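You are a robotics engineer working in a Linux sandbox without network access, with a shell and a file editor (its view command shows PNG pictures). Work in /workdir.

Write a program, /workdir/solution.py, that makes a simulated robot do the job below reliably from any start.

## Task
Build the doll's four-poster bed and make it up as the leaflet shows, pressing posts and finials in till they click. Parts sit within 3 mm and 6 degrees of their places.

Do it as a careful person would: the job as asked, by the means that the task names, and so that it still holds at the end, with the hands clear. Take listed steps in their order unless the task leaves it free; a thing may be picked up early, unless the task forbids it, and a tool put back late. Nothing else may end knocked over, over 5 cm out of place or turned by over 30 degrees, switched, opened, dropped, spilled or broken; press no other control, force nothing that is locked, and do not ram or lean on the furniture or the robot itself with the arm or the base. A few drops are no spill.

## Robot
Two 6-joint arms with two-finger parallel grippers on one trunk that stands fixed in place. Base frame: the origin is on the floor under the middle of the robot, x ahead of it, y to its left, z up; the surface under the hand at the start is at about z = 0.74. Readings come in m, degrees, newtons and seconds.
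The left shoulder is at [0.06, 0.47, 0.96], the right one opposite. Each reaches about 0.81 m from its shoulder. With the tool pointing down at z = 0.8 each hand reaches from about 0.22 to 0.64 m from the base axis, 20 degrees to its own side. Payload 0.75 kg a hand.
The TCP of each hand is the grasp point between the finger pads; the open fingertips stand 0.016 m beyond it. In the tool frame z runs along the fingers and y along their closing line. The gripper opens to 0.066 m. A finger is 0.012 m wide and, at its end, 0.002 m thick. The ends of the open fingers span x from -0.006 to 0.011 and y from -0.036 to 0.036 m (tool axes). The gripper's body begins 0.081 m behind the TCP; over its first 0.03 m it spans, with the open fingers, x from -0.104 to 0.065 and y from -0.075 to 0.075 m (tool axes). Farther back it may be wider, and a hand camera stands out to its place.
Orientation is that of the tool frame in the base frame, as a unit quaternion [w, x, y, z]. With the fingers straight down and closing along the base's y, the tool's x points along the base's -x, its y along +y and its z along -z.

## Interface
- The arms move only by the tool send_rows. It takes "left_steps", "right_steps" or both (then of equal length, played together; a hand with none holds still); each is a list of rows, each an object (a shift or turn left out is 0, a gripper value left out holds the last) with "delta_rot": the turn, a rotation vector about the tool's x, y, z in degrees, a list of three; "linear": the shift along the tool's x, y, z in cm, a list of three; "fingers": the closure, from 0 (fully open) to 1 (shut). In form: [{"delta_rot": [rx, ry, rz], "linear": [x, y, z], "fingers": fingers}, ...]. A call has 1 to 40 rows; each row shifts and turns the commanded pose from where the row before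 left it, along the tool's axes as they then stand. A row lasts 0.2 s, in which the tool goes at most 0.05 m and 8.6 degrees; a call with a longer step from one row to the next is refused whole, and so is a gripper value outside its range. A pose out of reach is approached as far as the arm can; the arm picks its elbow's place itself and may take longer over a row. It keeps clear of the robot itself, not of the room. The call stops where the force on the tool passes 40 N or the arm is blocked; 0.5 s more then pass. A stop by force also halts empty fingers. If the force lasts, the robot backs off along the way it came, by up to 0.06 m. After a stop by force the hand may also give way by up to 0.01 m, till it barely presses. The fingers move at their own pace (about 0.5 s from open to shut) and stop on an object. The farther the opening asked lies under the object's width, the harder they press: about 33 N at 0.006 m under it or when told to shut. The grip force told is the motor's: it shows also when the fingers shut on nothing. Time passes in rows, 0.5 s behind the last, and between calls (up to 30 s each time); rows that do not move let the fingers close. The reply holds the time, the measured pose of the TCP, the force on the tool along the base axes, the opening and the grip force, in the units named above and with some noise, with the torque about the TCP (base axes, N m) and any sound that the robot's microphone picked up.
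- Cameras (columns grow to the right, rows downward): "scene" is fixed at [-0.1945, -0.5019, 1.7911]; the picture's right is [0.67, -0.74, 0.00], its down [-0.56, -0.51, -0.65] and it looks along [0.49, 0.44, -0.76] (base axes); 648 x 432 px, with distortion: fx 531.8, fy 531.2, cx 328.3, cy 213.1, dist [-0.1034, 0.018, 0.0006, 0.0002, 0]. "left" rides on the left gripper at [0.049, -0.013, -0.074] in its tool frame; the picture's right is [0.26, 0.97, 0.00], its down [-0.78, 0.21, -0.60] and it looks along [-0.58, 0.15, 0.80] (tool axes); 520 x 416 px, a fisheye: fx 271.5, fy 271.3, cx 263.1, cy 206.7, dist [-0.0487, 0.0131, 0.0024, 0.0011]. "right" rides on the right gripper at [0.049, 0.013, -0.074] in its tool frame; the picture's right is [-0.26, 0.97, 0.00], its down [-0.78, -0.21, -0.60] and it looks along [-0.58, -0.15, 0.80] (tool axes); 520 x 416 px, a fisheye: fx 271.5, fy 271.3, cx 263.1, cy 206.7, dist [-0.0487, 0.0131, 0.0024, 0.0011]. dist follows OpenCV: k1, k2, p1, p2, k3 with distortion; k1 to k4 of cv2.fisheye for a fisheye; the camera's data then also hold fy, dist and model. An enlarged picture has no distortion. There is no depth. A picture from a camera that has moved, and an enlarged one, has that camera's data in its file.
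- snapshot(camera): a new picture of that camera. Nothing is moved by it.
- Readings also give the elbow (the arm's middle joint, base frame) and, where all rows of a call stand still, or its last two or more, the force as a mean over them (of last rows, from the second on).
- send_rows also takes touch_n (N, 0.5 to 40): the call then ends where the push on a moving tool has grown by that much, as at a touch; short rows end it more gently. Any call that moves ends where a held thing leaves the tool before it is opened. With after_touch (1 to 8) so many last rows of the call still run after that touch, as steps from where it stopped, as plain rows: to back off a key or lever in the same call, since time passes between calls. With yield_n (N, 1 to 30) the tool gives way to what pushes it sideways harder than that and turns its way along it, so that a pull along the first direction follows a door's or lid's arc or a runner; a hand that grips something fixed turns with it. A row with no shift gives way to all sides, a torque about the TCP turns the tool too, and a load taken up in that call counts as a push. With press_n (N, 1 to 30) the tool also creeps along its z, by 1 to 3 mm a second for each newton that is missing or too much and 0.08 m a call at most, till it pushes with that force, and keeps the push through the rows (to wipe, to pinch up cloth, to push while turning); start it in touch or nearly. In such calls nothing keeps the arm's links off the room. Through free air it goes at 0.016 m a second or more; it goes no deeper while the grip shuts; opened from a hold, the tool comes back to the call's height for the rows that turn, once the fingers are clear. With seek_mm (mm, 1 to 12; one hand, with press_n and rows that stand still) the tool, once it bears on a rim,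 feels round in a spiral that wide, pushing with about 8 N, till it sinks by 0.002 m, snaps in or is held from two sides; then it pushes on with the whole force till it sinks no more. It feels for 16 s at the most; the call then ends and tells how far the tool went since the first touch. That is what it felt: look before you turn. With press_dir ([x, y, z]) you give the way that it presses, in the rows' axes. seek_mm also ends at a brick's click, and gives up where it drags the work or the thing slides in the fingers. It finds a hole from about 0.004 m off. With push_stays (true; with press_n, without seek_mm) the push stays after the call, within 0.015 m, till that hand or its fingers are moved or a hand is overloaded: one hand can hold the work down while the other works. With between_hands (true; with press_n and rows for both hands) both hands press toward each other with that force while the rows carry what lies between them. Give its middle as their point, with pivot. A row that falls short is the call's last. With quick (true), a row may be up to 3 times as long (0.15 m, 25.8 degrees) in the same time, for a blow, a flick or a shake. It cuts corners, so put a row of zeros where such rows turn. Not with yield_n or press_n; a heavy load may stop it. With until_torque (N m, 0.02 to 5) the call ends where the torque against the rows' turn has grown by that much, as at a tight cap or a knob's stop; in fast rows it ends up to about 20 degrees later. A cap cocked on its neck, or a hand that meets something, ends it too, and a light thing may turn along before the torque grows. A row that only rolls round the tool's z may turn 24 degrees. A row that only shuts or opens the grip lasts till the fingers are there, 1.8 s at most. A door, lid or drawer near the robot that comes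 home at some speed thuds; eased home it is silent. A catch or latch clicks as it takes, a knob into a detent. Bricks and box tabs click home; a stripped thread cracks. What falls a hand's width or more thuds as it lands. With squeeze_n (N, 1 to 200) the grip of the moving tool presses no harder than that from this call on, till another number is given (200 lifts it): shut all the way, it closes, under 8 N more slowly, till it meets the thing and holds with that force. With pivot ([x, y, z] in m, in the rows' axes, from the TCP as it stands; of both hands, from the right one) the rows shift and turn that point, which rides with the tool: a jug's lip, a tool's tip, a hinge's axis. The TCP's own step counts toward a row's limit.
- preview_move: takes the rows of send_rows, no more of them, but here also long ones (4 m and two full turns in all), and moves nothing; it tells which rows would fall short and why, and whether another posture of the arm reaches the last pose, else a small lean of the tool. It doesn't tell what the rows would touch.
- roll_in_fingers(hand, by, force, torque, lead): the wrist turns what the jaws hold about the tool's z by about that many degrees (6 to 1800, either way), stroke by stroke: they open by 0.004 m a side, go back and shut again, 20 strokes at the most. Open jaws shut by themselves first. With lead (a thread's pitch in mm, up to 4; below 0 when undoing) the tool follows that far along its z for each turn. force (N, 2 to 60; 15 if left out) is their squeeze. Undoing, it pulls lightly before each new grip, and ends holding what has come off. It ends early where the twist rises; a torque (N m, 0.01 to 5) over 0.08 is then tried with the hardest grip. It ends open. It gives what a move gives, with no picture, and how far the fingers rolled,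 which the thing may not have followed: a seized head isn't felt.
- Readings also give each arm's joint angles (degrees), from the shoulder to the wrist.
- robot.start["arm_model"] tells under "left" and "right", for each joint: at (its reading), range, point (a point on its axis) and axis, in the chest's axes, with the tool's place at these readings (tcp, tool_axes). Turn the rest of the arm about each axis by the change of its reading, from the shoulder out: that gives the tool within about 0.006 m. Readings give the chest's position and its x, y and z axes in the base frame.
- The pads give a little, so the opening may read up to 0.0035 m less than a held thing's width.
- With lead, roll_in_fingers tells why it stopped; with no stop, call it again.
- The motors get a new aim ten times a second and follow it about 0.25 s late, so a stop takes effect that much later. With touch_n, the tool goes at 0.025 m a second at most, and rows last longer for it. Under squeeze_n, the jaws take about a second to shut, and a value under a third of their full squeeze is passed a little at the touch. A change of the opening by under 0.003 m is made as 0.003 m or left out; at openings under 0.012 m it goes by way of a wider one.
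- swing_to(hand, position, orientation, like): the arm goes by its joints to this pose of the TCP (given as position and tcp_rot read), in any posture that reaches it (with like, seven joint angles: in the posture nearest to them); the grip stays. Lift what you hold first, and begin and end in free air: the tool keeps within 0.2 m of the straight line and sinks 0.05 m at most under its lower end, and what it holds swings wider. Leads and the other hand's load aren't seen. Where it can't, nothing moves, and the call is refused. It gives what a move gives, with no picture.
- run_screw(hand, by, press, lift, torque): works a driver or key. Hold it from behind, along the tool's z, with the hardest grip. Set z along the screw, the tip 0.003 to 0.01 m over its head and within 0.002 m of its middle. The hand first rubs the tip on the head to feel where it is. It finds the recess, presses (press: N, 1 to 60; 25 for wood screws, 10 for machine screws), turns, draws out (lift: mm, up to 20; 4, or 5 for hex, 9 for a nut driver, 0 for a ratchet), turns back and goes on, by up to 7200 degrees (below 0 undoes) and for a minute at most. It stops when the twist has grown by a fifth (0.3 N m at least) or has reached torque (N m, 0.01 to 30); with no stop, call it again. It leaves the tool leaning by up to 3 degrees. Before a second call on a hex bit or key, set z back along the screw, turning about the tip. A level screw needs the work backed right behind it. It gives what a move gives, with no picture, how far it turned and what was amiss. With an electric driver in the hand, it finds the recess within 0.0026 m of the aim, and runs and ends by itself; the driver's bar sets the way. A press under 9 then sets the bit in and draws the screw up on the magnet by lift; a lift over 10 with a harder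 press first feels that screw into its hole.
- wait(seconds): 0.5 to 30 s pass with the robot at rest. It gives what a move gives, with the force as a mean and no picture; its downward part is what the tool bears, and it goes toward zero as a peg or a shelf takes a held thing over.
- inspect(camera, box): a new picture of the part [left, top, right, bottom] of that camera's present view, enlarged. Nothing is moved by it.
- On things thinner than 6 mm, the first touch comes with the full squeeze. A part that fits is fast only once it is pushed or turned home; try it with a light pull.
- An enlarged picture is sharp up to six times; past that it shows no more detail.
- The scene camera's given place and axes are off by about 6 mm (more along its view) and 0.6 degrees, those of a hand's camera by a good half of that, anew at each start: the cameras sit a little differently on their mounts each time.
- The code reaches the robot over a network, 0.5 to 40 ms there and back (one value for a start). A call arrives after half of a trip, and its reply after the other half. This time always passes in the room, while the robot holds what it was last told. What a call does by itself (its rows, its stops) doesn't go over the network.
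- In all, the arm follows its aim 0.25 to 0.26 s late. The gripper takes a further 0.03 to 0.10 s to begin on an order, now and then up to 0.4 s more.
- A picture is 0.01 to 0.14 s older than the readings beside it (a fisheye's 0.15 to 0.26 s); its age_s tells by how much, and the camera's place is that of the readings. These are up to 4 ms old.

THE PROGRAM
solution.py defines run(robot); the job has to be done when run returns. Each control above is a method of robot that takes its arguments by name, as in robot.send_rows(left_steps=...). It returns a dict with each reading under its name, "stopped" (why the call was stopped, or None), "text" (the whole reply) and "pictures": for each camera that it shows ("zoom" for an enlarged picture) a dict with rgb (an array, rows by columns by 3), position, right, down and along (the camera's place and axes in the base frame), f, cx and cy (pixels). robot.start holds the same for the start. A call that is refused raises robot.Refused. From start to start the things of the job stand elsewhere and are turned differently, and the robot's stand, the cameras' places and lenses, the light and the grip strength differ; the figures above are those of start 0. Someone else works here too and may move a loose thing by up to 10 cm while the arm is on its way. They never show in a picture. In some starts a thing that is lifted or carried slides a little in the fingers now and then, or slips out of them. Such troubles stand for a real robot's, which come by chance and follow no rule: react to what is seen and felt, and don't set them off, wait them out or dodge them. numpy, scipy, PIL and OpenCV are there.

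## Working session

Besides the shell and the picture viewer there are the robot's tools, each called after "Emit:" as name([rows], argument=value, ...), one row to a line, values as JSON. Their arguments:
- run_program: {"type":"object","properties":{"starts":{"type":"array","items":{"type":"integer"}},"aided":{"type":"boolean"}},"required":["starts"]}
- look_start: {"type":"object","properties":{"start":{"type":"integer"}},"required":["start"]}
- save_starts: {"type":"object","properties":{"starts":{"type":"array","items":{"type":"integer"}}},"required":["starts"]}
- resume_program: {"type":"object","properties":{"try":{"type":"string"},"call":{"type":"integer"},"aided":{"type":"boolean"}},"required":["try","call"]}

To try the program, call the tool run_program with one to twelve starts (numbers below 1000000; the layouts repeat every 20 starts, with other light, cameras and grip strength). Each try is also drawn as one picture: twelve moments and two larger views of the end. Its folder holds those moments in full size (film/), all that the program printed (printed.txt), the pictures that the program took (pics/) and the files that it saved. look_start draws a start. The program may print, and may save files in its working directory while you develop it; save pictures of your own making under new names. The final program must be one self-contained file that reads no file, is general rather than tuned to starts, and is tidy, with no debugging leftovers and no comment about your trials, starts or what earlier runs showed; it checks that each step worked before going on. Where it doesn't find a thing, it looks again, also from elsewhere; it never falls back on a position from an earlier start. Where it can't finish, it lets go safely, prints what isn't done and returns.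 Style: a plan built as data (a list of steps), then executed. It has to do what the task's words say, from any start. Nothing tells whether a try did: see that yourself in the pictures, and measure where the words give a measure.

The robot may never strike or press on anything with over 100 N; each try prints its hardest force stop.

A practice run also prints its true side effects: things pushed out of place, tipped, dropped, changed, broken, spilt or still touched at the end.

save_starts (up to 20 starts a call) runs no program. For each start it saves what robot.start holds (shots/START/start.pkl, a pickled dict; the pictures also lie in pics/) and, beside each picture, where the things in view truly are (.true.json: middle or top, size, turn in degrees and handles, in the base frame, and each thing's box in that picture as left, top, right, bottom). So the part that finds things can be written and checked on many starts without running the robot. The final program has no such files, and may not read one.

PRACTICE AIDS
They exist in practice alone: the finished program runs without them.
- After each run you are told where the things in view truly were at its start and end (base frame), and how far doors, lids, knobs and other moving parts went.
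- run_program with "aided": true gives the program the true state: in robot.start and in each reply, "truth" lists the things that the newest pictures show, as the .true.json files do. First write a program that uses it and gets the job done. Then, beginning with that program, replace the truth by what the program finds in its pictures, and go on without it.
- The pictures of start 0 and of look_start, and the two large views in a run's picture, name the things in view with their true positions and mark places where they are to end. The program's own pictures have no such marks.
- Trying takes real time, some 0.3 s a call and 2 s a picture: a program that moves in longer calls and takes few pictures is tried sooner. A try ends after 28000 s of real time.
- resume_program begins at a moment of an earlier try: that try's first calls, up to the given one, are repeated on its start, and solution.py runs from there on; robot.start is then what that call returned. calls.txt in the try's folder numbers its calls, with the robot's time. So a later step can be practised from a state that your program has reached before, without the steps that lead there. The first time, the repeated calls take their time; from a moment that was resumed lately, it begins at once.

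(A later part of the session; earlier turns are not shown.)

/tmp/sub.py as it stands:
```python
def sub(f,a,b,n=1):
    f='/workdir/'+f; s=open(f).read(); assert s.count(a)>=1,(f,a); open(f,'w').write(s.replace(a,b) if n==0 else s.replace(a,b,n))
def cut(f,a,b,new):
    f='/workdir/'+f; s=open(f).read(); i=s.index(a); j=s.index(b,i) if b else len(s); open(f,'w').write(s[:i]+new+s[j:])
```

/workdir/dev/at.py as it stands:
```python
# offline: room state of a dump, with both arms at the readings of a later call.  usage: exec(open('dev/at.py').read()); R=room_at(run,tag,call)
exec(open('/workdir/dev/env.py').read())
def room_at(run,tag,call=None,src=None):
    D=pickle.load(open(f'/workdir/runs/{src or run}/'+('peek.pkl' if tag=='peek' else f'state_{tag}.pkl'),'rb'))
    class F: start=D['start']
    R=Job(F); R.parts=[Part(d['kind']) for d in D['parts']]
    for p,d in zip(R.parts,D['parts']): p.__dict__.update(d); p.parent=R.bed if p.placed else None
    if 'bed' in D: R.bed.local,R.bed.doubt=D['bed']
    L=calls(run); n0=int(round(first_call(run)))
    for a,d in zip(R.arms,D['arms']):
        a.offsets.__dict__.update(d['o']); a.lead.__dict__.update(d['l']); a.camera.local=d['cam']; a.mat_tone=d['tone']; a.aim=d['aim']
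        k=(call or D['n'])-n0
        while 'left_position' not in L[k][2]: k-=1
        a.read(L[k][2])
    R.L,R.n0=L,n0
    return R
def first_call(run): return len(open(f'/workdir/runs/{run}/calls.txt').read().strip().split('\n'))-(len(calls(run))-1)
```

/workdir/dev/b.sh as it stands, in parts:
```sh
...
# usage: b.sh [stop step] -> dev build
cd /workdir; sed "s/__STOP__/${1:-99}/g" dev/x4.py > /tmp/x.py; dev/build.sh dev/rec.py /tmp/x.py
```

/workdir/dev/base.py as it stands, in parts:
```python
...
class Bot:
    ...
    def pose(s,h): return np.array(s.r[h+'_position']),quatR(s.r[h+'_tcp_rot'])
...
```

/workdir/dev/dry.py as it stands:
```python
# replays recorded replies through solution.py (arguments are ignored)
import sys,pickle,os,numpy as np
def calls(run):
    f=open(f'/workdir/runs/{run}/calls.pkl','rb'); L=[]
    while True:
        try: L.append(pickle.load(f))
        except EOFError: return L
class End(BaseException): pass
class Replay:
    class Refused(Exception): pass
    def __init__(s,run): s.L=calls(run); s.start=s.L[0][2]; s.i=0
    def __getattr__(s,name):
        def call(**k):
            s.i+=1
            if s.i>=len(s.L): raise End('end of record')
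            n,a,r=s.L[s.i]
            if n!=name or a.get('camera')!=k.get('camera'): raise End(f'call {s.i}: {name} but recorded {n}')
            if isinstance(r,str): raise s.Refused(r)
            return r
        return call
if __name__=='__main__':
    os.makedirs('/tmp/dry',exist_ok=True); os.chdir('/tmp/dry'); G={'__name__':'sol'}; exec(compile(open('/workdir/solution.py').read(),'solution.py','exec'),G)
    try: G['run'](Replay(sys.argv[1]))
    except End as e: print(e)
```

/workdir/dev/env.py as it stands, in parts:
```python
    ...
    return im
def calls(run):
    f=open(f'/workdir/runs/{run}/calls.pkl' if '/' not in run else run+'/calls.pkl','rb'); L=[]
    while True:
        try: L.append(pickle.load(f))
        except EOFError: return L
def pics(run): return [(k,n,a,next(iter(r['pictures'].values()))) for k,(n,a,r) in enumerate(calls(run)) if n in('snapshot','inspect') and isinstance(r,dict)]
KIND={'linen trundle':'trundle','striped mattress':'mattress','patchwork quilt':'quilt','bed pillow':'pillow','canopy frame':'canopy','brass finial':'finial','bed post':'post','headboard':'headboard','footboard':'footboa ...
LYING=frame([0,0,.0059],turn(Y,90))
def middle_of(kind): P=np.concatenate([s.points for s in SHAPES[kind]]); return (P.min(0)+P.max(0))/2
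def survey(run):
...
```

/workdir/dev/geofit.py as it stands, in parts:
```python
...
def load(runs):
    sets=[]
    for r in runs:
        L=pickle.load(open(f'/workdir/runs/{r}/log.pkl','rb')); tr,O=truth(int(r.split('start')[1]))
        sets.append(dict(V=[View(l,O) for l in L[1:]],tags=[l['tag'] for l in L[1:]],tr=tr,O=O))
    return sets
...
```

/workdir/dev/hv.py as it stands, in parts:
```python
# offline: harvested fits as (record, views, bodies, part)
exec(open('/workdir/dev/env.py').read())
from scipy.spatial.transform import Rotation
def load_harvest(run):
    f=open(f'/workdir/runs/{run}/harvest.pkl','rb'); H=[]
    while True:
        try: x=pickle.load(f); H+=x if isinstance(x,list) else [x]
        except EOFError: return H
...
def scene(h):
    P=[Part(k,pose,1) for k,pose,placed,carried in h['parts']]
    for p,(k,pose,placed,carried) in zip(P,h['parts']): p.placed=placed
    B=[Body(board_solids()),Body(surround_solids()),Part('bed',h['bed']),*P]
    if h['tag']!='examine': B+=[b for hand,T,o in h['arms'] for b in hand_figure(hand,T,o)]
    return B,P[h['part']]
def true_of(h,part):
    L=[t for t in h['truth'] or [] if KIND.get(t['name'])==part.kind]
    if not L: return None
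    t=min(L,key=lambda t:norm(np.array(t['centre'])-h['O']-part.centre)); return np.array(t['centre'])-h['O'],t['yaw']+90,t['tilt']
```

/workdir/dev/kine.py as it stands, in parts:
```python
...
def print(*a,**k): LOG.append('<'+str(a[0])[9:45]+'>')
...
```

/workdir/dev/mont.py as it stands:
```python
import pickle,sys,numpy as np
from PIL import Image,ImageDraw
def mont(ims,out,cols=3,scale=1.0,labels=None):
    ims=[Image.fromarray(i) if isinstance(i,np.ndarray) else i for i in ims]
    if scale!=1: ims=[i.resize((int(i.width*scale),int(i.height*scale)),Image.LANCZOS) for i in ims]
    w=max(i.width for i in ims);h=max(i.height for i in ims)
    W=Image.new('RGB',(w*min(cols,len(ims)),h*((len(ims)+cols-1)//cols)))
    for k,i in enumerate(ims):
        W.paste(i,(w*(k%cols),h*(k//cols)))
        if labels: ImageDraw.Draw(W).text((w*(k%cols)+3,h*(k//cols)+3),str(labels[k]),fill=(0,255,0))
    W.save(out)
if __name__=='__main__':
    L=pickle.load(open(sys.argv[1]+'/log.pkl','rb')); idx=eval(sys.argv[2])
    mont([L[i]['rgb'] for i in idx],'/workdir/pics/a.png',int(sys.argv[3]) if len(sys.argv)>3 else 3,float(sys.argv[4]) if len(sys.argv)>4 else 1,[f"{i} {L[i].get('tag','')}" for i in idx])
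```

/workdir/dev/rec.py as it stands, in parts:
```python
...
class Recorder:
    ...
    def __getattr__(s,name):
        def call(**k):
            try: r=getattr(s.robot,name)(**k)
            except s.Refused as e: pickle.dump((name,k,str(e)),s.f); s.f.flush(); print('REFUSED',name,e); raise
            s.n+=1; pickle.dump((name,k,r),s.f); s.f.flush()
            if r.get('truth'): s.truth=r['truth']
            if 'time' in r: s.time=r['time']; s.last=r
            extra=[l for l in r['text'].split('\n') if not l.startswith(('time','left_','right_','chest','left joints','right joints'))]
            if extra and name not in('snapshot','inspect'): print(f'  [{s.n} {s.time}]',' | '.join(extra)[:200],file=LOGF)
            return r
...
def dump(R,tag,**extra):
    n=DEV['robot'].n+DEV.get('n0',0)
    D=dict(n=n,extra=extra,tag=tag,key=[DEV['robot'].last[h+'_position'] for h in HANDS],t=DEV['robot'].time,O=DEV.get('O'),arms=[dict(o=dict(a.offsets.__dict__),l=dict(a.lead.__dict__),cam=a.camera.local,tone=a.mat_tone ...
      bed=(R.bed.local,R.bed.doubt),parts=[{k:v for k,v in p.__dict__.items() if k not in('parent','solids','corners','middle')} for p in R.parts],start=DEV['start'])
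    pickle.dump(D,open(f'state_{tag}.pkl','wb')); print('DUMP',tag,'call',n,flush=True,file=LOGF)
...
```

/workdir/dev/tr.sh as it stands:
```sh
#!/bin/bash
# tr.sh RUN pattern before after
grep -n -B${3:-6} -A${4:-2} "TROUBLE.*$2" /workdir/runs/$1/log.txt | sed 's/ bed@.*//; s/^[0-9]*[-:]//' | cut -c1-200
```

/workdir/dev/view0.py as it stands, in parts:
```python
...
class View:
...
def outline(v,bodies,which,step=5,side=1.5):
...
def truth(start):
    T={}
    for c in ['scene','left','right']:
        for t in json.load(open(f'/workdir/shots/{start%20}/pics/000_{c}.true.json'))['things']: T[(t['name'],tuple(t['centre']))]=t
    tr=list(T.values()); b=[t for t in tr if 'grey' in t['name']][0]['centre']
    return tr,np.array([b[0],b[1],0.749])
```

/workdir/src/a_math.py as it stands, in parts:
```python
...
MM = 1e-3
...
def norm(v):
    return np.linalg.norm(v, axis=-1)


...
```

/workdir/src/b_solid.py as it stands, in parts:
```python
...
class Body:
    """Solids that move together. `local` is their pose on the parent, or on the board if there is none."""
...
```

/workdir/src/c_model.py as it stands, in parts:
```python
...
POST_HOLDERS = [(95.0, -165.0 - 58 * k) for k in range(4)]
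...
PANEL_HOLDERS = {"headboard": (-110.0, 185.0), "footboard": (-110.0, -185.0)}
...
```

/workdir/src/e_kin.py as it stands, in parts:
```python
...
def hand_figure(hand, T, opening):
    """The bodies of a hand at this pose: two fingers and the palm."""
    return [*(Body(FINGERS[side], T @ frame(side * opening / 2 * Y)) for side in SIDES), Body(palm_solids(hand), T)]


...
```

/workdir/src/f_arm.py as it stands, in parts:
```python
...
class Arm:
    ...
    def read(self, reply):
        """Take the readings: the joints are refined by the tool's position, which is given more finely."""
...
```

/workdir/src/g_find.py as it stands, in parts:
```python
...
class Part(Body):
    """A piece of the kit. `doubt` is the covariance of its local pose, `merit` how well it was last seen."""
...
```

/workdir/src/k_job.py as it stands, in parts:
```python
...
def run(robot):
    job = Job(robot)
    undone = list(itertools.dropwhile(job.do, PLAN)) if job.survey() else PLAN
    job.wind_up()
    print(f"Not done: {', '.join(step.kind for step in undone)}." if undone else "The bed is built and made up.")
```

```bash
cd /workdir; dev/tr.sh 036_start120 "no grip" 8 14; echo; awk '/LET FALL/{f=1} f' runs/036_start124/log.txt | sed 's/ bed@.*//' | cut -c1-170 | head -12;  awk '/LET FALL/{f=1} f' runs/036_start133/log.txt | sed 's/ bed@.*//' | cut -c1-170 | head -12; awk '/LET FALL/{f=1} /DUMP 03/{f=0} f' runs/036_start128/log.txt | sed 's/ bed@.*//' | cut -c1-170 | head -42
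```

```text
[871 1571] pressed 13 [-0.   0.1 -0.8] [-0.07  0.28 -0.05] [ 1.2 -1.9 11.3] 0.0mm finial@[107.1  72.8 173.4] yaw-75.4 tilt0.3 (true [108  72 171] 184 1)
DUMP 13_finial call 873
[873 1573] real 5029 cpu 391
[879 1585] examined 0.30 finial@[-169.   232.8   -0.1] yaw82.2 tilt76.4 (true [-168  233   -1] -75 110)
[889 1619] examined 0.34 finial@[-168.3  235.     1.4] yaw-6.2 tilt113.7 (true [-168  233   -1] -75 110)
[899 1661] examined 0.08 finial@[-203.9  139.9   -3. ] yaw-62.4 tilt90.0 (true [-168  233   -1] -75 110)
[909 1700] examined 0.31 finial@[107.9  96.   20.1] yaw-29.0 tilt100.0 (true [108  72 171] 184 0)
[921 1757] examined 0.38 finial@[ 43.8 -59.2  56.1] yaw-100.9 tilt82.2 (true [107 -64 171] 226 0)
[921 1757] TROUBLE no grip brings the finial to its place
[927 1785] examined 0.29 finial@[ 46.  -52.2  55.6] yaw-100.5 tilt81.5 (true [107 -64 171] 226 0)
[948 1887] examined 0.72 finial@[-168.4  233.4   -0.2] yaw-4.6 tilt110.1 (true [-168  233   -1] -75 110)
[948 1887] plan left 3.12 True 23 90
[952 1900] seen 0.65 finial@[-169.   233.4   -0.4] yaw13.6 tilt110.2 (true [-168  233   -1] -75 110)
[955 1903] seen 0.65 finial@[-169.   233.3   -0.4] yaw14.5 tilt110.3 (true [-168  233   -1] -75 110)
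[960 1908] gripped 2.7mm 10.5mm 11.8mm
[963 1911] in hand 0.67 finial@[-170.4  234.5   25.6] yaw13.1 tilt109.9 (true [-170  235   25] -87 109)
[970 1931] in hand 0.77 finial@[ 38.  -65.9 194.9] yaw-0.9 tilt0.9 (true [ 38 -66 194] -87 1)
[971 1934] brought [ 0.5  0.2 -0. ] [-0.09  0.16  0.18] [-0.6  0.3  0.9]
[979 1940] align 0.53 [-0.4  0.1  0.7] [-0.41  0.79 -0.54] changed [-0.2 -0.1  0.1] [-0.26  0.29 -0.31] finial@[ 34.5 -63.2 182. ] yaw-0.8 tilt0.9 (true [ 35 -63 181] -86 0)
[979 1940] settled 0.7mm [-0.4  0.1  2.7] [-0.41  0.79 -0.54]
[980 1944] brought [ 0.5 -0.6  1.9] [-0.2  -0.12  0.06] [-0.1  3.2  1.5]
[983 1945] entered? 0.53 [ 0.2 -0.6 -3.5] [-0.01  0.18 -0.02] finial@[ 35.  -64.1 175.9] yaw-0.2 tilt0.2 (true [ 35 -64 175] -85 1)
[984 1948] brought [ 0.  -0.9  2.9] [-0.27 -0.25 -0.11] [-1.3  1.1  0.5]

[101 206] LET FALL headboard@[-60.9 148.5  95.7] yaw153.3 tilt9.0 (true [-59 149  94] -26 8)
[104 208] TROUBLE the headboard has slipped out of the fingers
[113 232] examined 0.25 headboard@[ 6.7 81.6 19.6] yaw51.9 tilt107.5 (true [-82 101  27] -34 90)
[138 346] examined 0.21 headboard@[ 43.8 -51.   53.2] yaw-8.6 tilt91.3 (true [-82 101  27] -34 90)
[144 375] examined 0.14 headboard@[-216.6 -345.5   -7. ] yaw145.3 tilt90.0 (true [-82 101  27] -34 90)
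[150 395] examined 0.29 headboard@[33.7 47.9 56.7] yaw-18.4 tilt117.1 (true [-82 101  27] -34 90)
[163 466] examined 0.32 headboard@[83.9 76.8 18.8] yaw175.4 tilt92.4 (true [-82 101  27] -34 90)
[184 548] examined 0.21 headboard@[ 33.3 -66.2  47.3] yaw92.2 tilt88.5 (true [-82 101  27] -34 90)
[190 572] examined 0.18 headboard@[-217.2 -191.7   -7. ] yaw163.7 tilt89.9 (true [-82 101  27] -34 90)
[196 593] examined 0.19 headboard@[ 35.3 -35.9  42.7] yaw-3.1 tilt47.0 (true [-82 101  27] -34 90)
[218 696] examined 0.28 headboard@[  4.7 -78.2  18.2] yaw78.4 tilt89.2 (true [-82 101  27] -34 90)
[230 734] examined 0.12 headboard@[-217.3 -341.    -7. ] yaw7.2 tilt90.1 (true [-82 101  27] -34 90)
[208 362] LET FALL footboard@[ 35.  -88.6 131.9] yaw74.0 tilt5.4 (true [ 36 -88 132] 75 10)
[211 366] TROUBLE the footboard has slipped out of the fingers
[221 395] examined 0.29 footboard@[ -39.5 -106.5    8.8] yaw27.9 tilt95.2 (true [ -47 -109   12] 91 90)
[231 437] examined 0.27 footboard@[ -46.  -109.7    2. ] yaw-90.5 tilt90.0 (true [ -47 -109   12] 91 90)
[243 483] examined 0.41 footboard@[78.5 89.1 21.5] yaw-158.1 tilt86.7 (true [ -47 -109   12] 91 90)
[243 483] TROUBLE no grip brings the footboard to its place
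[249 508] examined 0.51 footboard@[89.5 88.6 21.4] yaw-145.8 tilt87.4 (true [ -47 -109   12] 91 90)
[249 508] TROUBLE no grip brings the footboard to its place
[255 524] examined 0.36 footboard@[84.5 89.2 20.2] yaw-164.2 tilt83.4 (true [ -47 -109   12] 91 90)
[255 524] TROUBLE no grip brings the footboard to its place
[261 545] examined 0.47 footboard@[85.7 88.7 20. ] yaw-167.7 tilt83.5 (true [ -47 -109   12] 91 90)
[261 545] TROUBLE no grip brings the footboard to its place
[148 263] LET FALL footboard@[  -9.4 -126.5   87.4] yaw15.8 tilt49.0 (true [  -8 -125   86] 214 50)
[151 266] TROUBLE the footboard has slipped out of the fingers
[160 291] examined 0.57 footboard@[  12.8 -122.6   13.6] yaw99.4 tilt96.5 (true [  13 -122   13] 172 93)
[160 291] plan right 2.77 False 26 20
[164 327] seen 0.66 footboard@[  12.9 -122.5   13.7] yaw99.3 tilt96.3 (true [  13 -122   13] 172 93)
[167 330] seen 0.48 footboard@[  12.7 -122.5   13.8] yaw99.2 tilt96.3 (true [  13 -122   13] 172 93)
[169 333] gripped 0.8mm 52.5mm 53.6mm
[172 336] in hand 0.58 footboard@[  11.2 -120.9   38.9] yaw94.7 tilt94.5 (true [  12 -121   38] 172 93)
[175 343] in hand 0.60 footboard@[-80.7 -40.   16.9] yaw103.6 tilt89.9 (true [-80 -40  16] -90 89)
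[176 345] brought [-0.3  0.9  1.7] [0.19 0.01 0.23] [-2.5 -3.2  2. ]
[184 355] examined 0.66 footboard@[-79.9 -39.    2. ] yaw90.5 tilt90.0 (true [-79 -39   2] -90 90)
[184 355] plan left 2.71 False 40 50
[189 377] seen 0.74 footboard@[-79.9 -39.3   1.7] yaw90.9 tilt88.7 (true [-79 -39   2] -90 90)
[192 380] seen 0.77 footboard@[-79.9 -39.2   1.6] yaw95.0 tilt88.7 (true [-79 -39   2] -90 90)
[194 383] gripped 0.8mm 52.9mm 53.6mm
[197 386] in hand 0.88 footboard@[-82.6 -36.7  25. ] yaw102.9 tilt88.3 (true [-82 -38  25] -89 90)
  [198 392.0] stopped in row 23 (left hand): the held thing left the tool; the commanded pose is now the measured one
[198 392] TROUBLE the footboard has slipped out of the fingers
[208 418] examined 0.60 footboard@[-57.6  42.4   3.9] yaw150.6 tilt87.7 (true [-56  41   2] -21 90)
[208 418] plan left 3.01 False 48 40
[212 439] seen 0.70 footboard@[-57.8  42.1   2.7] yaw153.5 tilt88.3 (true [-56  41   2] -21 90)
[215 442] seen 0.61 footboard@[-58.1  42.    2.7] yaw150.7 tilt88.6 (true [-56  41   2] -21 90)
[217 445] gripped 0.6mm 0.0mm 53.6mm
[217 445] TROUBLE the footboard is not in the fingers
[226 456] examined 0.14 footboard@[-59.1  34.3   2. ] yaw176.6 tilt90.0 (true [-44  33   2] -1 90)
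[232 469] examined 0.22 footboard@[-45.7  39.1   6.9] yaw-118.2 tilt88.2 (true [-44  33   2] -1 90)
[241 498] examined 0.73 footboard@[-44.7  33.6   2. ] yaw179.0 tilt90.0 (true [-44  33   2] -1 90)
[241 498] plan left 3.03 False 40 50
[245 512] seen 0.73 footboard@[-44.4  33.7   2.1] yaw162.4 tilt89.0 (true [-44  33   2] -1 90)
[248 515] seen 0.74 footboard@[-44.6  33.8   2.2] yaw160.5 tilt89.0 (true [-44  33   2] -1 90)
[251 519] gripped 0.7mm 52.9mm 53.6mm
[254 522] in hand 0.84 footboard@[-46.3  32.8  25.8] yaw159.3 tilt88.3 (true [-44  33  25] -1 90)
[257 530] in hand 0.87 footboard@[-79.6 -39.6  32.1] yaw-90.2 tilt0.3 (true [-79 -40  30] 90 2)
[258 532] brought [ 0.6 -1.6  2.7] [-0.49  0.12 -0.13] [-2.5  3.1  3.9]
[266 546] examined 0.64 footboard@[-78.8 -42.2  18.6] yaw-89.8 tilt0.9 (true [-79 -41  17] 90 0)
[266 546] plan right 2.05 True 46 45
[271 563] seen 0.73 footboard@[-79.2 -41.6  17.6] yaw90.3 tilt0.8 (true [-79 -41  17] 90 0)
[274 566] seen 0.76 footboard@[-79.3 -41.6  17.6] yaw90.3 tilt0.8 (true [-79 -41  17] 90 0)
[276 568] gripped 0.9mm 3.0mm 4.0mm
[279 571] in hand 0.84 footboard@[-79.9 -41.5  40.7] yaw90.3 tilt1.5 (true [-79 -41  40] 90 0)
[285 583] in hand 0.77 footboard@[ 76.4 -67.8  79.2] yaw89.6 tilt1.9 (true [ 76 -67  78] 90 2)
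[286 586] brought [-0.4  3.3  3.9] [ 0.11 -0.15 -0.01] [2.3 3.4 0. ]
```

```bash
cd /workdir; ls -la runs/*/calls.pkl 2>/dev/null | awk '{print $5/1e6, $9}' | sed 's/runs\///; s/\/calls.pkl//' | tr '\n' ';'; echo; ls runs/*/pics 2>/dev/null | head -3; ls runs/*/examined.pkl runs/*/survey.pkl 2>/dev/null | wc -l; ls -la runs/*/examined.pkl | awk '{print $5/1e6,$9}' | head -20; cat dev/mc.py | head -40; cat /tmp/sub.py; cp -r src /workdir/dev/src_036
```

```text
15.0468 019_start0;15.0585 019_start13;5.55488 019_start27;5.55479 019_start4;20.1615 020_start35;20.1616 020_start4;18.529 021_start0;18.5284 021_start10;18.5282 021_start13;18.5281 021_start16;18.528 021_start21;18.529 021_start34;19.0718 023_start41;19.0653 023_start44;35.4096 026_start41;2.16174 029_start41;23.169 034_start101;16.5807 034_start104;33.8658 034_start107;16.5808 034_start108;28.1138 034_start112;34.7148 034_start114;33.8759 034_start117;
runs/002_start1/pics:
000_scene.png

8
# offline: mc.py RUN STEP N [seed]: lets the part of that step fall at random places, and tells whether there is a way on
exec(open('/workdir/dev/at.py').read())
def field(R,p):
    xs,ys=np.arange(-.25,.3,.0015),np.arange(-.5,.5,.0015); P=np.stack([*np.meshgrid(xs,ys,indexing='ij'),np.zeros((len(xs),len(ys)))],-1).reshape(-1,3)
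    o=np.array([0,0,300.]); B=[R.board,Body(R.surround.solids[:2]),*R.things(p)[3:]]; rays=unit(P-o)
    d=cast(B,o,rays)[0]; return np.nan_to_num(o[2]+d*rays[:,2],neginf=-1).reshape(len(xs),-1)
def fall(p,H,xy,yaw):
    W=np.concatenate([s.wire for s in p.solids])-p.middle; rest=KINDS[p.kind].rest[:3,:3]
    def z(t):
        Rm=Rotation.from_rotvec(np.radians([*t,0])).as_matrix()@turn(Z,yaw)@rest; Q=W@Rm.T+[*xy,0]
        i=np.clip(np.round((Q[:,:2]-[-.25,-.5])/.0015).astype(int),0,np.array(H.shape)-1)
        return (H[i[:,0],i[:,1]]-Q[:,2]).max(),Rm
    t=np.zeros(2); best=z(t)[0]
    for step in (6,2,.7):
        while True:
            o=[(z(t+step*np.array([np.cos(a),np.sin(a)]))[0],a) for a in np.arange(16)*np.pi/8]; b,a=min(o)
            if b>best-1e-5: break
            best=b; t=t+step*np.array([np.cos(a),np.sin(a)])
    return frame([*xy,best],z(t)[1])@frame(-p.middle),norm(t)
def samples(run,k,n,seed=0):
    R=room_at(run,'survey' if k==1 else f'{k-1:02d}_{PLAN[k-2].kind}'); step=PLAN[k-1]
    p=max((p for p in R.parts if p.kind==step.kind and not p.placed),key=lambda p:p.merit); a,b=p.centre[:2],(R.bed.pose@step.place)[:2,3]
    H=field(R,p); rng=np.random.default_rng(seed); sig={'post':.045,'finial':.07}.get(p.kind,.025)
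    while n:
        xy=a+(b-a)*rng.random()+sig*rng.normal(size=2)
        if not(-.18<xy[0]<.175 and abs(xy[1])<.43): continue
        p.local,t=fall(p,H,xy,rng.uniform(0,360))
        if t>48 or p.centre[2]>.075 or R.obstacles(p).clearance([p],0)<-.002: continue
        n-=1; yield R,p,step,t
def verdict(R,p,step):
    way,final=plan(R,p,endings(p.kind,R.bed.pose@step.place)); push=nudging(R,p,way is None)
    return ('push' if push else 'NONE' if way is None else 'direct' if final else 'layby'),(push[0].cost if push else way.cost if way else 0)
if __name__=='__main__':
    import collections
    for spec in sys.argv[2:]:
        run,k=spec.split(':'); C=collections.Counter(); T=time.time(); bad=[]
        for R,p,step,t in samples(run,int(k),int(sys.argv[1])):
            v,c=verdict(R,p,step); C[v]+=1
            if v=='NONE': bad.append(f"{(p.centre*1e3).round().astype(int)} y{np.degrees(np.arctan2(*p.pose[1::-1,0 if abs(KINDS[p.kind].rest[2,2])>.5 else 2])):.0f} t{t:.0f}")
        print(spec,p.kind,dict(C),f'{time.time()-T:.0f}s','; '.join(bad),flush=True)
def sub(f,a,b,n=1):
    f='/workdir/'+f; s=open(f).read(); assert s.count(a)>=1,(f,a); open(f,'w').write(s.replace(a,b) if n==0 else s.replace(a,b,n))
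def cut(f,a,b,new):
    f='/workdir/'+f; s=open(f).read(); i=s.index(a); j=s.index(b,i) if b else len(s); open(f,'w').write(s[:i]+new+s[j:])ls: cannot access 'runs/*/examined.pkl': No such file or directory
```

```bash
cd /workdir; printf 'def run(robot):\n    print(robot.start["time"])\n' > solution.py
```

```text
(no output)
```

Emit:
resume_program(try="036_start133", call=249, aided=true)

```text
start 133: the program ran to its end; ended at 509 s after 0 calls; force stops 0; side effects: none; picture: runs/037_start133/film.png
truly, at the start (base frame, m): linen trundle middle [0.461, -0.057, 0.758], turned -80.0 degrees; headboard middle [0.44, 0.105, 0.777], turned -90.0 degrees; footboard middle [0.44, -0.265, 0.766], turned -90.0 degrees; striped mattress middle [0.52, 0.125, 0.758], turned -90.0 degrees; patchwork quilt middle [0.642, 0.293, 0.753], turned -116.0 degrees; bed pillow middle [0.517, 0.247, 0.755], turned 80.0 degrees; canopy frame middle [0.54, -0.31, 0.757], turned -90.0 degrees; bed post middle [0.645, -0.245, 0.808], turned -90.0 degrees; bed post middle [0.645, -0.303, 0.808], turned -90.0 degrees; bed post middle [0.645, -0.361, 0.808], turned -90.0 degrees; bed post middle [0.645, -0.419, 0.808], turned -90.0 degrees; brass finial middle [0.578, 0.269, 0.755], turned 38.0 degrees; brass finial middle [0.587, 0.182, 0.755], turned -89.0 degrees; brass finial middle [0.46, -0.135, 0.755], turned -7.0 degrees; brass finial middle [0.476, -0.403, 0.755], turned 38.0 degrees; grey project board middle [0.55, -0.08, 0.751], turned -90.0 degrees
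truly, at the end (base frame, m): linen trundle middle [0.615, -0.08, 0.776], turned -90.0 degrees; headboard middle [0.626, -0.013, 0.815], turned 180.0 degrees; footboard middle [0.503, -0.189, 0.761], turned 1.0 degrees; striped mattress middle [0.52, 0.125, 0.758], turned -90.0 degrees; patchwork quilt middle [0.642, 0.293, 0.753], turned -116.0 degrees; bed pillow middle [0.517, 0.247, 0.755], turned 80.0 degrees; canopy frame middle [0.54, -0.31, 0.757], turned -90.0 degrees; bed post middle [0.645, -0.245, 0.808], turned -90.0 degrees; bed post middle [0.645, -0.303, 0.808], turned -90.0 degrees; bed post middle [0.645, -0.361, 0.808], turned -90.0 degrees; bed post middle [0.645, -0.419, 0.808], turned -90.0 degrees; brass finial middle [0.578, 0.268, 0.755], turned -51.0 degrees; brass finial middle [0.588, 0.182, 0.755], turned 0.0 degrees; brass finial middle [0.46, -0.131, 0.755], turned 83.0 degrees; brass finial middle [0.478, -0.406, 0.755], turned -52.0 degrees; bed frame middle [0.605, -0.079, 0.774], turned -90.0 degrees
508.8
```

```bash
cd /workdir; d=$(ls -d runs/037*); ls $d; ls $d/pics | wc -l; ls $d/pics | tail -8
```

```text
calls.txt
film
film.png
pics
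printed.txt
solution.py
2
290_zoom.json
290_zoom.png
```

```bash
cd /workdir; export OMP_NUM_THREADS=1; python3 - <<'EOF'
exec(open('/tmp/sub.py').read())
sub('dev/rec.py',"s.n+=1; pickle.dump((name,k,r),s.f); s.f.flush()","s.n+=1; pickle.dump((name,k,r),s.f); s.f.flush()\n            if s.f.tell()>25e6: s.f.close(); s.f=open(f'calls_{s.n:04d}.pkl','wb')")
cut('dev/env.py',"def calls(run):","def pics(run)","""def records(path):
    f=open(path,'rb')
    while True:
        try: yield pickle.load(f)
        except (EOFError,pickle.UnpicklingError): return
def calls(run): return [r for f in sorted(glob.glob(f'/workdir/runs/{run}/calls*.pkl' if '/' not in run else run+'/calls*.pkl')) for r in records(f)]
""")
cut('dev/dry.py',"def calls(run):","class End","""def calls(run):
    L=[]
    for p in sorted(__import__('glob').glob(f'/workdir/runs/{run}/calls*.pkl')):
        f=open(p,'rb')
        while True:
            try: L.append(pickle.load(f))
            except EOFError: break
    return L
""")
EOF
cat dev/hv.py; for r in runs/034_* runs/026_start41; do echo $r $(grep -c examined $r/log.txt) $(grep -c 'LET FALL' $r/log.txt) $(ls $r/harvest.pkl 2>/dev/null); done; grep -h examined runs/034_*/log.txt | cut -c1-130 | head -30; ls -la runs/036_start133/ | grep -v fit_ | awk '{print $5,$9}' | tr '\n' ' '
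```

```text
# offline: harvested fits as (record, views, bodies, part)
exec(open('/workdir/dev/env.py').read())
from scipy.spatial.transform import Rotation
def load_harvest(run):
    f=open(f'/workdir/runs/{run}/harvest.pkl','rb'); H=[]
    while True:
        try: x=pickle.load(f); H+=x if isinstance(x,list) else [x]
        except EOFError: return H
def harvested(run,want):
    L=calls(run)
    H=load_harvest(run)
    for h in H:
        if h['part'] is None or not want(h['tag'],h['parts'][h['part']][0]): continue
        V=[]
        for d in h['views']:
            v=View(next(iter(L[d['call']][2]['pictures'].values())),Body(local=d['cam'])); v.mat=d['mat']; V.append(v)
            if h['tag']=='examine':
                hand=L[d['call']][1]['camera']; i=HANDS.index(hand); k=d['call']
                while hand+'_width' not in L[k][2]: k-=1
                mount=[inv(x['arms'][i][1])@w['cam'] for x in H for w in x['views'] if w['hand']==[hand]][0]
                v.blinds=hand_figure(hand,d['cam']@inv(mount),L[k][2][hand+'_width'])[:2]
        h['run']=run; h['O']=truth(int(run.split('start')[1]))[1]; yield h,V
def scene(h):
    P=[Part(k,pose,1) for k,pose,placed,carried in h['parts']]
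    for p,(k,pose,placed,carried) in zip(P,h['parts']): p.placed=placed
    B=[Body(board_solids()),Body(surround_solids()),Part('bed',h['bed']),*P]
    if h['tag']!='examine': B+=[b for hand,T,o in h['arms'] for b in hand_figure(hand,T,o)]
    return B,P[h['part']]
def true_of(h,part):
    L=[t for t in h['truth'] or [] if KIND.get(t['name'])==part.kind]
    if not L: return None
    t=min(L,key=lambda t:norm(np.array(t['centre'])-h['O']-part.centre)); return np.array(t['centre'])-h['O'],t['yaw']+90,t['tilt']
runs/034_start100 11 2 runs/034_start100/harvest.pkl
runs/034_start101 1 1 runs/034_start101/harvest.pkl
runs/034_start102 6 1 runs/034_start102/harvest.pkl
runs/034_start103 3 1 runs/034_start103/harvest.pkl
runs/034_start104 0 0 runs/034_start104/harvest.pkl
runs/034_start107 2 0 runs/034_start107/harvest.pkl
runs/034_start108 0 0 runs/034_start108/harvest.pkl
runs/034_start109 3 0 runs/034_start109/harvest.pkl
runs/034_start111 12 2 runs/034_start111/harvest.pkl
runs/034_start112 1 0 runs/034_start112/harvest.pkl
runs/034_start114 2 1 runs/034_start114/harvest.pkl
runs/034_start117 2 1 runs/034_start117/harvest.pkl
runs/026_start41
[42 87] examined 0.93 trundle@[-108.4   24.2    9.6] yaw160.8 tilt0.4 (true [-108   24    9] 161 0)
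[67 129] examined 0.89 trundle@[-78.   30.1  18.9] yaw136.4 tilt10.6 (true [-78  30  18] 137 11)
[112 191] examined 0.84 headboard@[-110.4  185.2   28.4] yaw-0.2 tilt0.2 (true [-110  185   28] 0 0)
[212 310] examined 0.74 footboard@[-109.7 -184.9   17.8] yaw-0.1 tilt0.9 (true [-110 -185   17] 0 0)
[258 385] examined 0.78 mattress@[ 54.7 387.2   9.5] yaw170.8 tilt0.4 (true [ 55 388   9] -9 0)
[300 465] examined 0.83 pillow@[-73.1 188.1   6.4] yaw78.4 tilt0.2 (true [-73 188   6] 78 0)
[338 515] examined 0.68 quilt@[156.8 269.5   4.8] yaw67.8 tilt0.4 (true [157 269   4] 248 0)
[378 582] examined 0.87 post@[  94.5 -165.3   59. ] yaw0.2 tilt0.2 (true [  95 -165   59] 0 0)
[451 712] examined 0.91 post@[  95.1 -222.7   59. ] yaw0.0 tilt0.1 (true [  95 -223   59] 0 0)
[475 758] examined 0.62 post@[-122.5    3.3    7.6] yaw101.9 tilt90.2 (true [-123    3    6] -90 90)
[532 870] examined 0.83 post@[  95.  -280.8   58.9] yaw-0.1 tilt0.1 (true [  95 -281   59] 0 0)
[42 86] examined 0.86 trundle@[-116.1   44.8    9.3] yaw94.4 tilt0.4 (true [-116   45    9] 94 0)
[42 89] examined 0.77 trundle@[-104.7  -11.9    9.3] yaw-62.6 tilt0.2 (true [-104  -12    9] -63 0)
[67 133] examined 0.81 trundle@[-19.8   1.7  27.2] yaw-7.1 tilt0.4 (true [-19   1  27] -7 0)
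[111 196] examined 0.82 headboard@[-110.1  185.    28.7] yaw0.2 tilt0.4 (true [-110  185   28] 0 0)
[158 269] examined 0.86 footboard@[-109.9 -184.8   17.6] yaw0.2 tilt0.2 (true [-110 -185   17] 0 0)
[273 409] examined 0.71 mattress@[-56.7 233.    9.3] yaw-2.1 tilt0.3 (true [-57 233   9] 178 0)
[314 482] examined 0.88 pillow@[-57.  333.2   6.7] yaw99.4 tilt0.2 (true [-57 333   6] -80 0)
[42 86] examined 0.64 trundle@[-135.7   36.7    9. ] yaw-91.7 tilt0.6 (true [-136   36    9] 268 0)
[85 151] examined 0.75 headboard@[-110.2  184.9   28.3] yaw-0.1 tilt0.1 (true [-110  185   28] 0 0)
[140 224] examined 0.85 footboard@[-109.9 -184.9   18. ] yaw0.2 tilt0.9 (true [-110 -185   17] 0 0)
[42 87] examined 0.66 trundle@[-103.8    0.2    9.1] yaw0.1 tilt0.5 (true [-103    0    9] 0 0)
[87 150] examined 0.77 headboard@[-110.4  185.    28.4] yaw0.2 tilt0.5 (true [-110  185   28] 0 0)
[42 87] examined 0.62 trundle@[-112.5   55.6    9.2] yaw-10.0 tilt0.6 (true [-112   55    9] -10 0)
[87 152] examined 0.83 headboard@[-110.   185.5   28.8] yaw-0.1 tilt0.4 (true [-110  185   28] 0 0)
[134 216] examined 0.82 footboard@[-110.4 -184.7   17.9] yaw0.2 tilt0.5 (true [-110 -185   17] 0 0)
[42 85] examined 0.69 trundle@[-100.9  -38.7    9.1] yaw32.4 tilt0.3 (true [-101  -39    9] 32 0)
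[85 148] examined 0.84 headboard@[-110.   185.2   28.7] yaw-0.1 tilt0.2 (true [-110  185   28] 0 0)
[144 223] examined 0.85 footboard@[-110.  -184.9   17.8] yaw0.1 tilt0.7 (true [-110 -185   17] 0 0)
[187 296] examined 0.73 mattress@[-47.  239.7   9.2] yaw19.2 tilt0.2 (true [-47 240   9] 199 0)
  4096 . 4096 .. 23771 calls.txt 1293103 film.png 1649424 harvest.pkl 32754 log.txt 551 printed.txt 130389 solution.py 2190120 state_01_trundle.pkl 2190452 state_02_headboard.pkl 2190827 state_04_mattress.pkl 2190966 state_05_pillow.pkl 2191159 state_06_quilt.pkl 2191304 state_07_post.pkl 2191468 state_08_post.pkl 2191629 state_09_post.pkl 2191787 state_10_post.pkl 2191927 state_11_canopy.pkl 2192065 state_12_finial.pkl 2192203 state_13_finial.pkl 2192341 state_14_finial.pkl 2192377 state_15_finial.pkl 2190678 state_f03.pkl 2189754 state_survey.pkl grep: runs/026_start41/log.txt: No such file or directory
grep: runs/026_start41/log.txt: No such file or directory
```

```bash
cd /workdir; export OMP_NUM_THREADS=1 OPENBLAS_NUM_THREADS=1; cat > dev/rebuild.py <<'EOF'
# offline: rebuilds examine close-ups from the overlay pictures (dots give the intrinsics) -> dev/ex/RUN.pkl
exec(open('/workdir/dev/hv.py').read())
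from scipy.spatial import cKDTree
def one(im,cam,B,part):
    x=im.astype(int); m=((x[...,1]-np.maximum(x[...,0],x[...,2])>70)|(np.minimum(x[...,0],x[...,2])-x[...,1]>70))
    n,lab,st,c=cv2.connectedComponentsWithStats(m.astype(np.uint8)); c=c[1:][st[1:,4]<40]
    if len(c)<12: return None
    v=View(dict(rgb=np.zeros((8,8,3)),f=1500,cx=4000,cy=4000),Body(local=cam)); v.size=np.array([8000,8000])
    u=(outline(v,B,[part],1.5)[1]-4000)/1500
    if len(u)<10: return None
    T=cKDTree(u); best=None; rng=np.random.default_rng(0)
    for k in range(60):
        f=np.ptp(c,axis=0)/np.ptp(u,axis=0)*(1+.12*abs(rng.normal(size=2))*(k>0)); a=rng.integers(0,2,2)
        o=np.where(a,c.max(0)-f*u.max(0),c.min(0)-f*u.min(0))
        for it in range(25):
            d,i=T.query((c-o)/f); w=1/(1+(d*f.mean()/(8 if it<12 else 2))**2)
            for j in (0,1): f[j],o[j]=np.polyfit(u[i,j],c[:,j],1,w=w)
        e=np.median(d)*f.mean()+.3*np.mean(np.minimum(d*f.mean(),5))
        if .6<f[0]/f[1]<1.6 and (best is None or e<best[0]): best=(e,f.copy(),o.copy())
        if best and best[0]<.9 and k>4: break
    if best is None: return None
    clean=cv2.inpaint(im,cv2.dilate(m.astype(np.uint8),np.ones((5,5),np.uint8)),2,cv2.INPAINT_TELEA)
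    e,f,o=best; s=np.array([1,f[0]/f[1]]); size=np.round(520*s).astype(int); s=size/520
    return dict(jpg=cv2.imencode('.jpg',cv2.resize(clean,size.tolist())[...,::-1],[1,97])[1],f=f[0]*s[0],fy=f[1]*s[1],cx=(o[0]+.5)*s[0]-.5,cy=(o[1]+.5)*s[1]-.5,err=e)
def work(run):
    out=[]; H=load_harvest(run); O=truth(int(run.split('start')[1]))[1]
    merits={int(l[1:].split()[0]):l.split()[3] for l in open(f'/workdir/runs/{run}/log.txt') if ' examined ' in l}
    for k,h in enumerate(H):
        if h['tag']!='examine' or h['part'] is None: continue
        B,p=scene(h)
        if p.kind in('post',*PANEL_HOLDERS) and p.pose[2,2]>.99 and min(norm(p.pose[:2,3]/MM-x) for x in [*POST_HOLDERS,*PANEL_HOLDERS.values()])<3: continue
        im=cv2.imread(f"/workdir/runs/{run}/fit_{h['n']:04d}.jpg")[...,::-1]; h['O']=O; h['run']=run; h['merit']=merits[h['n']]; ok=True
        for j,d in enumerate(h['views']):
            d['pic']=one(np.ascontiguousarray(im[:,520*j:520*j+520]),d['cam'],B,p); ok&=d['pic'] is not None and d['pic']['err']<1.6
            x=min((x for x in H[max(k-3,0):k] if x['tag']!='examine'),key=lambda x:norm(x['views'][0]['cam']-d['cam']).sum())
            d['fingers']=[a for a in x['arms'] if a[0]==x['views'][0]['hand'][0]][0]
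        if ok: out.append(h)
    pickle.dump(out,open(f'/workdir/dev/ex/{run}.pkl','wb')); return len(out),len(merits)
if __name__=='__main__':
    import multiprocessing as mp
    os.makedirs('/workdir/dev/ex',exist_ok=True)
    with mp.Pool(2) as P: print(P.map(work,[os.path.basename(r) for b in sys.argv[1:] for r in sorted(glob.glob(f'/workdir/runs/{b}*'))],1))
EOF
time python3 dev/rebuild.py 035 036
```

```text
[(16, 22), (25, 27), (26, 28), (26, 28), (16, 22), (17, 23), (23, 25), (14, 16), (14, 17), (15, 21), (24, 30), (25, 27), (17, 24), (30, 36), (15, 21), (17, 23), (11, 17), (19, 25), (12, 18), (33, 39), (16, 22), (11, 17), (44, 51), (39, 45)]
real	1m42.805s
user	2m21.957s
sys	0m5.139s
```

```bash
cd /workdir; export OMP_NUM_THREADS=1 OPENBLAS_NUM_THREADS=1; cat > dev/ex.py <<'EOF'
# offline: the rebuilt examine cases
exec(open('/workdir/dev/hv.py').read())
def cases(want=lambda c:True):
    for f in sorted(glob.glob('/workdir/dev/ex/*.pkl')):
        for h in pickle.load(open(f,'rb')):
            h['kind']=h['parts'][h['part']][0]; p=Part(h['kind'],h['parts'][h['part']][1]); t=true_of(h,p)
            h['true']=t; h['off']=norm(t[0]-p.centre)/MM if t else 999; h['m']=float(h['merit'][:-2])/1e3 if 'mm' in h['merit'] else float(h['merit'])
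            placed=t and any(k==h['kind'] and pl and norm(Part(k,pose).centre-t[0])<.01 for k,pose,pl,_ in h['parts'])
            h['real']=h['off']<30 and not placed; h['name']=f"{h['run'].replace('_start',':')}:{h['n']}"
            if want(h): yield h
def views_of(h):
    V=[]
    for d in h['views']:
        p=d['pic']; rgb=cv2.imdecode(p['jpg'],1)[...,::-1]; v=View(dict(p,rgb=rgb),Body(local=d['cam'])); v.rgb=rgb.astype(np.float32); v.mat=d['mat']; v.blinds=hand_figure(*d['fingers'])[:2]; V.append(v)
    return V
if __name__=='__main__':
    import collections
    C=collections.Counter()
    for h in cases():
        C[h['kind'],h['real']]+=1
        if h['real'] and (h['m']<.55 or h['off']>2.5): print(h['name'],h['kind'],h['m'],round(h['off'],1),(h['true'][0]*1e3).round(),h['true'][1:])
    print(C); print('phantoms over .3',[(h['name'],h['kind'][:4],h['m']) for h in cases(lambda h:not h['real'] and h['m']>.3)])
EOF
python3 dev/ex.py
```

```text
035:100:698 finial 0.45 3.7 [-44. -91.   6.] (123.0, 90)
035:100:708 finial 0.5 3.4 [-44. -91.   6.] (123.0, 90)
035:101:164 footboard 0.51 10.3 [ -20. -117.   12.] (66.0, 46)
035:102:67 trundle 0.49 0.6 [-81.   1.  17.] (-44.0, 18)
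035:102:253 footboard 0.54 1.1 [ -28. -142.    2.] (81.0, 90)
035:103:42 trundle 0.53 1.2 [-136.   36.    9.] (268.0, 0)
035:103:67 trundle 0.52 1.0 [-64.   9.  17.] (-4.0, 18)
035:103:269 footboard 0.54 1.6 [ -51. -123.    2.] (50.0, 90)
035:104:42 trundle 0.53 0.9 [-97.  28.   9.] (-80.0, 0)
035:104:362 quilt 0.51 0.7 [163. 291.   4.] (104.0, 12)
035:104:813 finial 0.53 0.3 [ -88. -270.    6.] (55.0, 90)
035:104:839 finial 0.52 0.5 [   9. -202.    6.] (43.0, 90)
035:107:320 quilt 0.46 1.2 [ 24. 326.   4.] (66.0, 0)
035:107:346 quilt 0.5 1.1 [-80.  77.   4.] (0.0, 0)
035:107:795 finial 0.53 1.6 [ 29. 399.  -3.] (-61.0, 90)
035:107:910 finial 0.49 1.1 [ 78. 252.   6.] (163.0, 90)
035:108:42 trundle 0.34 0.9 [-103.    0.    9.] (0.0, 0)
035:108:50 trundle 0.44 0.8 [-103.    0.    9.] (0.0, 0)
035:109:220 footboard 0.47 1.0 [  83. -142.    9.] (123.0, 113)
035:109:226 footboard 0.43 2.2 [  83. -142.    9.] (123.0, 113)
035:109:250 footboard 0.46 2.7 [  83. -142.    9.] (123.0, 113)
035:109:256 footboard 0.44 1.8 [  83. -142.    9.] (123.0, 113)
035:109:268 footboard 0.53 0.5 [  83. -142.    9.] (123.0, 113)
035:111:383 post 0.57 3.4 [ 163. -130.    5.] (7.0, 99)
035:112:929 finial 0.23 1.8 [ 145. -396.    1.] (21.0, 134)
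035:114:394 mattress 0.29 24.2 [87. 97. 56.] (-2.0, 62)
035:114:400 mattress 0.41 29.0 [87. 97. 56.] (-2.0, 62)
035:114:911 post 0.78 3.0 [ 173. -179.   -3.] (92.0, 90)
035:117:234 footboard 0.5 1.4 [ -44. -116.    2.] (73.0, 90)
035:117:537 footboard 0.53 1.3 [ -66. -190.    2.] (124.0, 90)
036:120:879 finial 0.3 1.3 [-168.  233.   -1.] (-75.0, 110)
036:120:889 finial 0.34 3.2 [-168.  233.   -1.] (-75.0, 110)
036:124:426 quilt 0.47 0.7 [163. 291.   4.] (104.0, 12)
036:124:1006 finial 0.53 1.1 [ -88. -270.    6.] (55.0, 90)
036:125:413 quilt 0.43 0.6 [-79.  80.   4.] (180.0, 0)
036:126:287 quilt 0.45 1.0 [123. 180.   4.] (167.0, 0)
036:126:305 quilt 0.48 0.7 [ 95. 189.   4.] (175.0, 0)
036:126:658 finial 0.47 1.3 [102. 378.   6.] (120.0, 90)
036:126:836 finial 0.07 22.1 [ 122. -338.    6.] (261.0, 90)
036:127:294 quilt 0.44 0.7 [ 24. 326.   4.] (66.0, 0)
036:127:817 finial 0.52 0.8 [ 150. -200.    6.] (178.0, 90)
036:128:208 footboard 0.6 2.8 [-56.  41.   2.] (-21.0, 90)
036:128:226 footboard 0.14 15.1 [-44.  33.   2.] (-1.0, 90)
036:128:232 footboard 0.22 8.0 [-44.  33.   2.] (-1.0, 90)
036:128:845 finial 0.42 1.4 [-85.  81.   6.] (60.0, 90)
036:130:381 quilt 0.52 0.6 [-80.  41.   4.] (0.0, 0)
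036:133:221 footboard 0.29 8.5 [ -47. -109.   12.] (91.0, 90)
036:133:231 footboard 0.27 10.1 [ -47. -109.   12.] (91.0, 90)
036:133:280 footboard 0.19 5.0 [ -47. -109.   12.] (91.0, 90)
036:133:332 footboard 0.19 3.6 [ -47. -109.   12.] (91.0, 90)
036:133:997 finial 0.51 0.8 [-120.   39.    6.] (-30.0, 90)
036:134:88 headboard 0.55 4.2 [-110.  185.   28.] (0.0, 0)
036:134:807 finial 0.43 0.3 [ 146. -241.    6.] (138.0, 90)
036:135:319 pillow 0.51 0.6 [128. 164.   6.] (193.0, 0)
036:135:386 quilt 0.54 0.5 [-80.  40.   4.] (0.0, 0)
036:135:837 finial 0.45 0.8 [ -10. -341.    6.] (29.0, 90)
036:136:657 finial 0.49 0.6 [ -38. -135.    6.] (90.0, 90)
036:138:165 footboard 0.12 10.9 [  16. -130.   15.] (185.0, 98)
036:138:258 footboard 0.1 9.0 [  16. -130.   15.] (185.0, 98)
036:138:312 footboard 0.46 4.2 [  16. -130.   15.] (185.0, 98)
036:138:322 footboard 0.48 0.6 [  16. -130.   15.] (185.0, 98)
036:138:466 quilt 0.49 0.6 [-61. 382.   4.] (-27.0, 0)
036:138:490 quilt 0.48 0.6 [-78.  40.   4.] (0.0, 0)
Counter({('footboard', True): 119, ('finial', True): 84, ('finial', np.False_): 49, ('trundle', True): 30, ('footboard', np.False_): 30, ('mattress', True): 29, ('post', True): 29, ('quilt', True): 28, ('pillow', True): 27, ('canopy', True): 19, ('pillow', np.False_): 19, ('headboard', np.False_): 19, ('post', np.False_): 11, ('mattress', np.False_): 6, ('headboard', True): 4, ('trundle', np.False_): 2})
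phantoms over .3 [('035:108:329', 'pill', 0.31), ('035:108:385', 'pill', 0.34), ('035:108:393', 'pill', 0.42), ('035:108:404', 'pill', 0.43), ('035:108:423', 'pill', 0.44), ('035:108:445', 'pill', 0.45), ('035:108:462', 'pill', 0.55), ('035:108:483', 'pill', 0.6), ('035:108:502', 'pill', 0.48), ('035:108:521', 'pill', 0.58), ('035:108:527', 'pill', 0.56), ('035:108:534', 'pill', 0.65), ('036:120:909', 'fini', 0.31), ('036:124:163', 'head', 0.32), ('036:124:236', 'head', 0.37), ('036:124:242', 'head', 0.39), ('036:124:248', 'head', 0.48), ('036:124:254', 'head', 0.41), ('036:124:260', 'head', 0.48), ('036:124:266', 'head', 0.37), ('036:124:272', 'head', 0.48), ('036:124:278', 'head', 0.48), ('036:124:284', 'head', 0.4), ('036:133:243', 'foot', 0.41), ('036:133:249', 'foot', 0.51), ('036:133:255', 'foot', 0.36), ('036:133:261', 'foot', 0.47), ('036:133:267', 'foot', 0.33), ('036:133:318', 'foot', 0.36), ('036:133:324', 'foot', 0.32), ('036:133:340', 'foot', 0.4), ('036:133:346', 'foot', 0.62), ('036:133:352', 'foot', 0.51), ('036:133:358', 'foot', 0.66), ('036:138:203', 'foot', 0.34), ('036:138:227', 'foot', 0.39), ('036:138:237', 'foot', 0.4), ('036:138:243', 'foot', 0.41), ('036:138:249', 'foot', 0.35), ('036:138:266', 'foot', 0.34), ('036:138:274', 'foot', 0.37), ('036:138:280', 'foot', 0.45), ('036:138:286', 'foot', 0.35), ('036:138:292', 'foot', 0.47), ('036:138:298', 'foot', 0.35)]
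```

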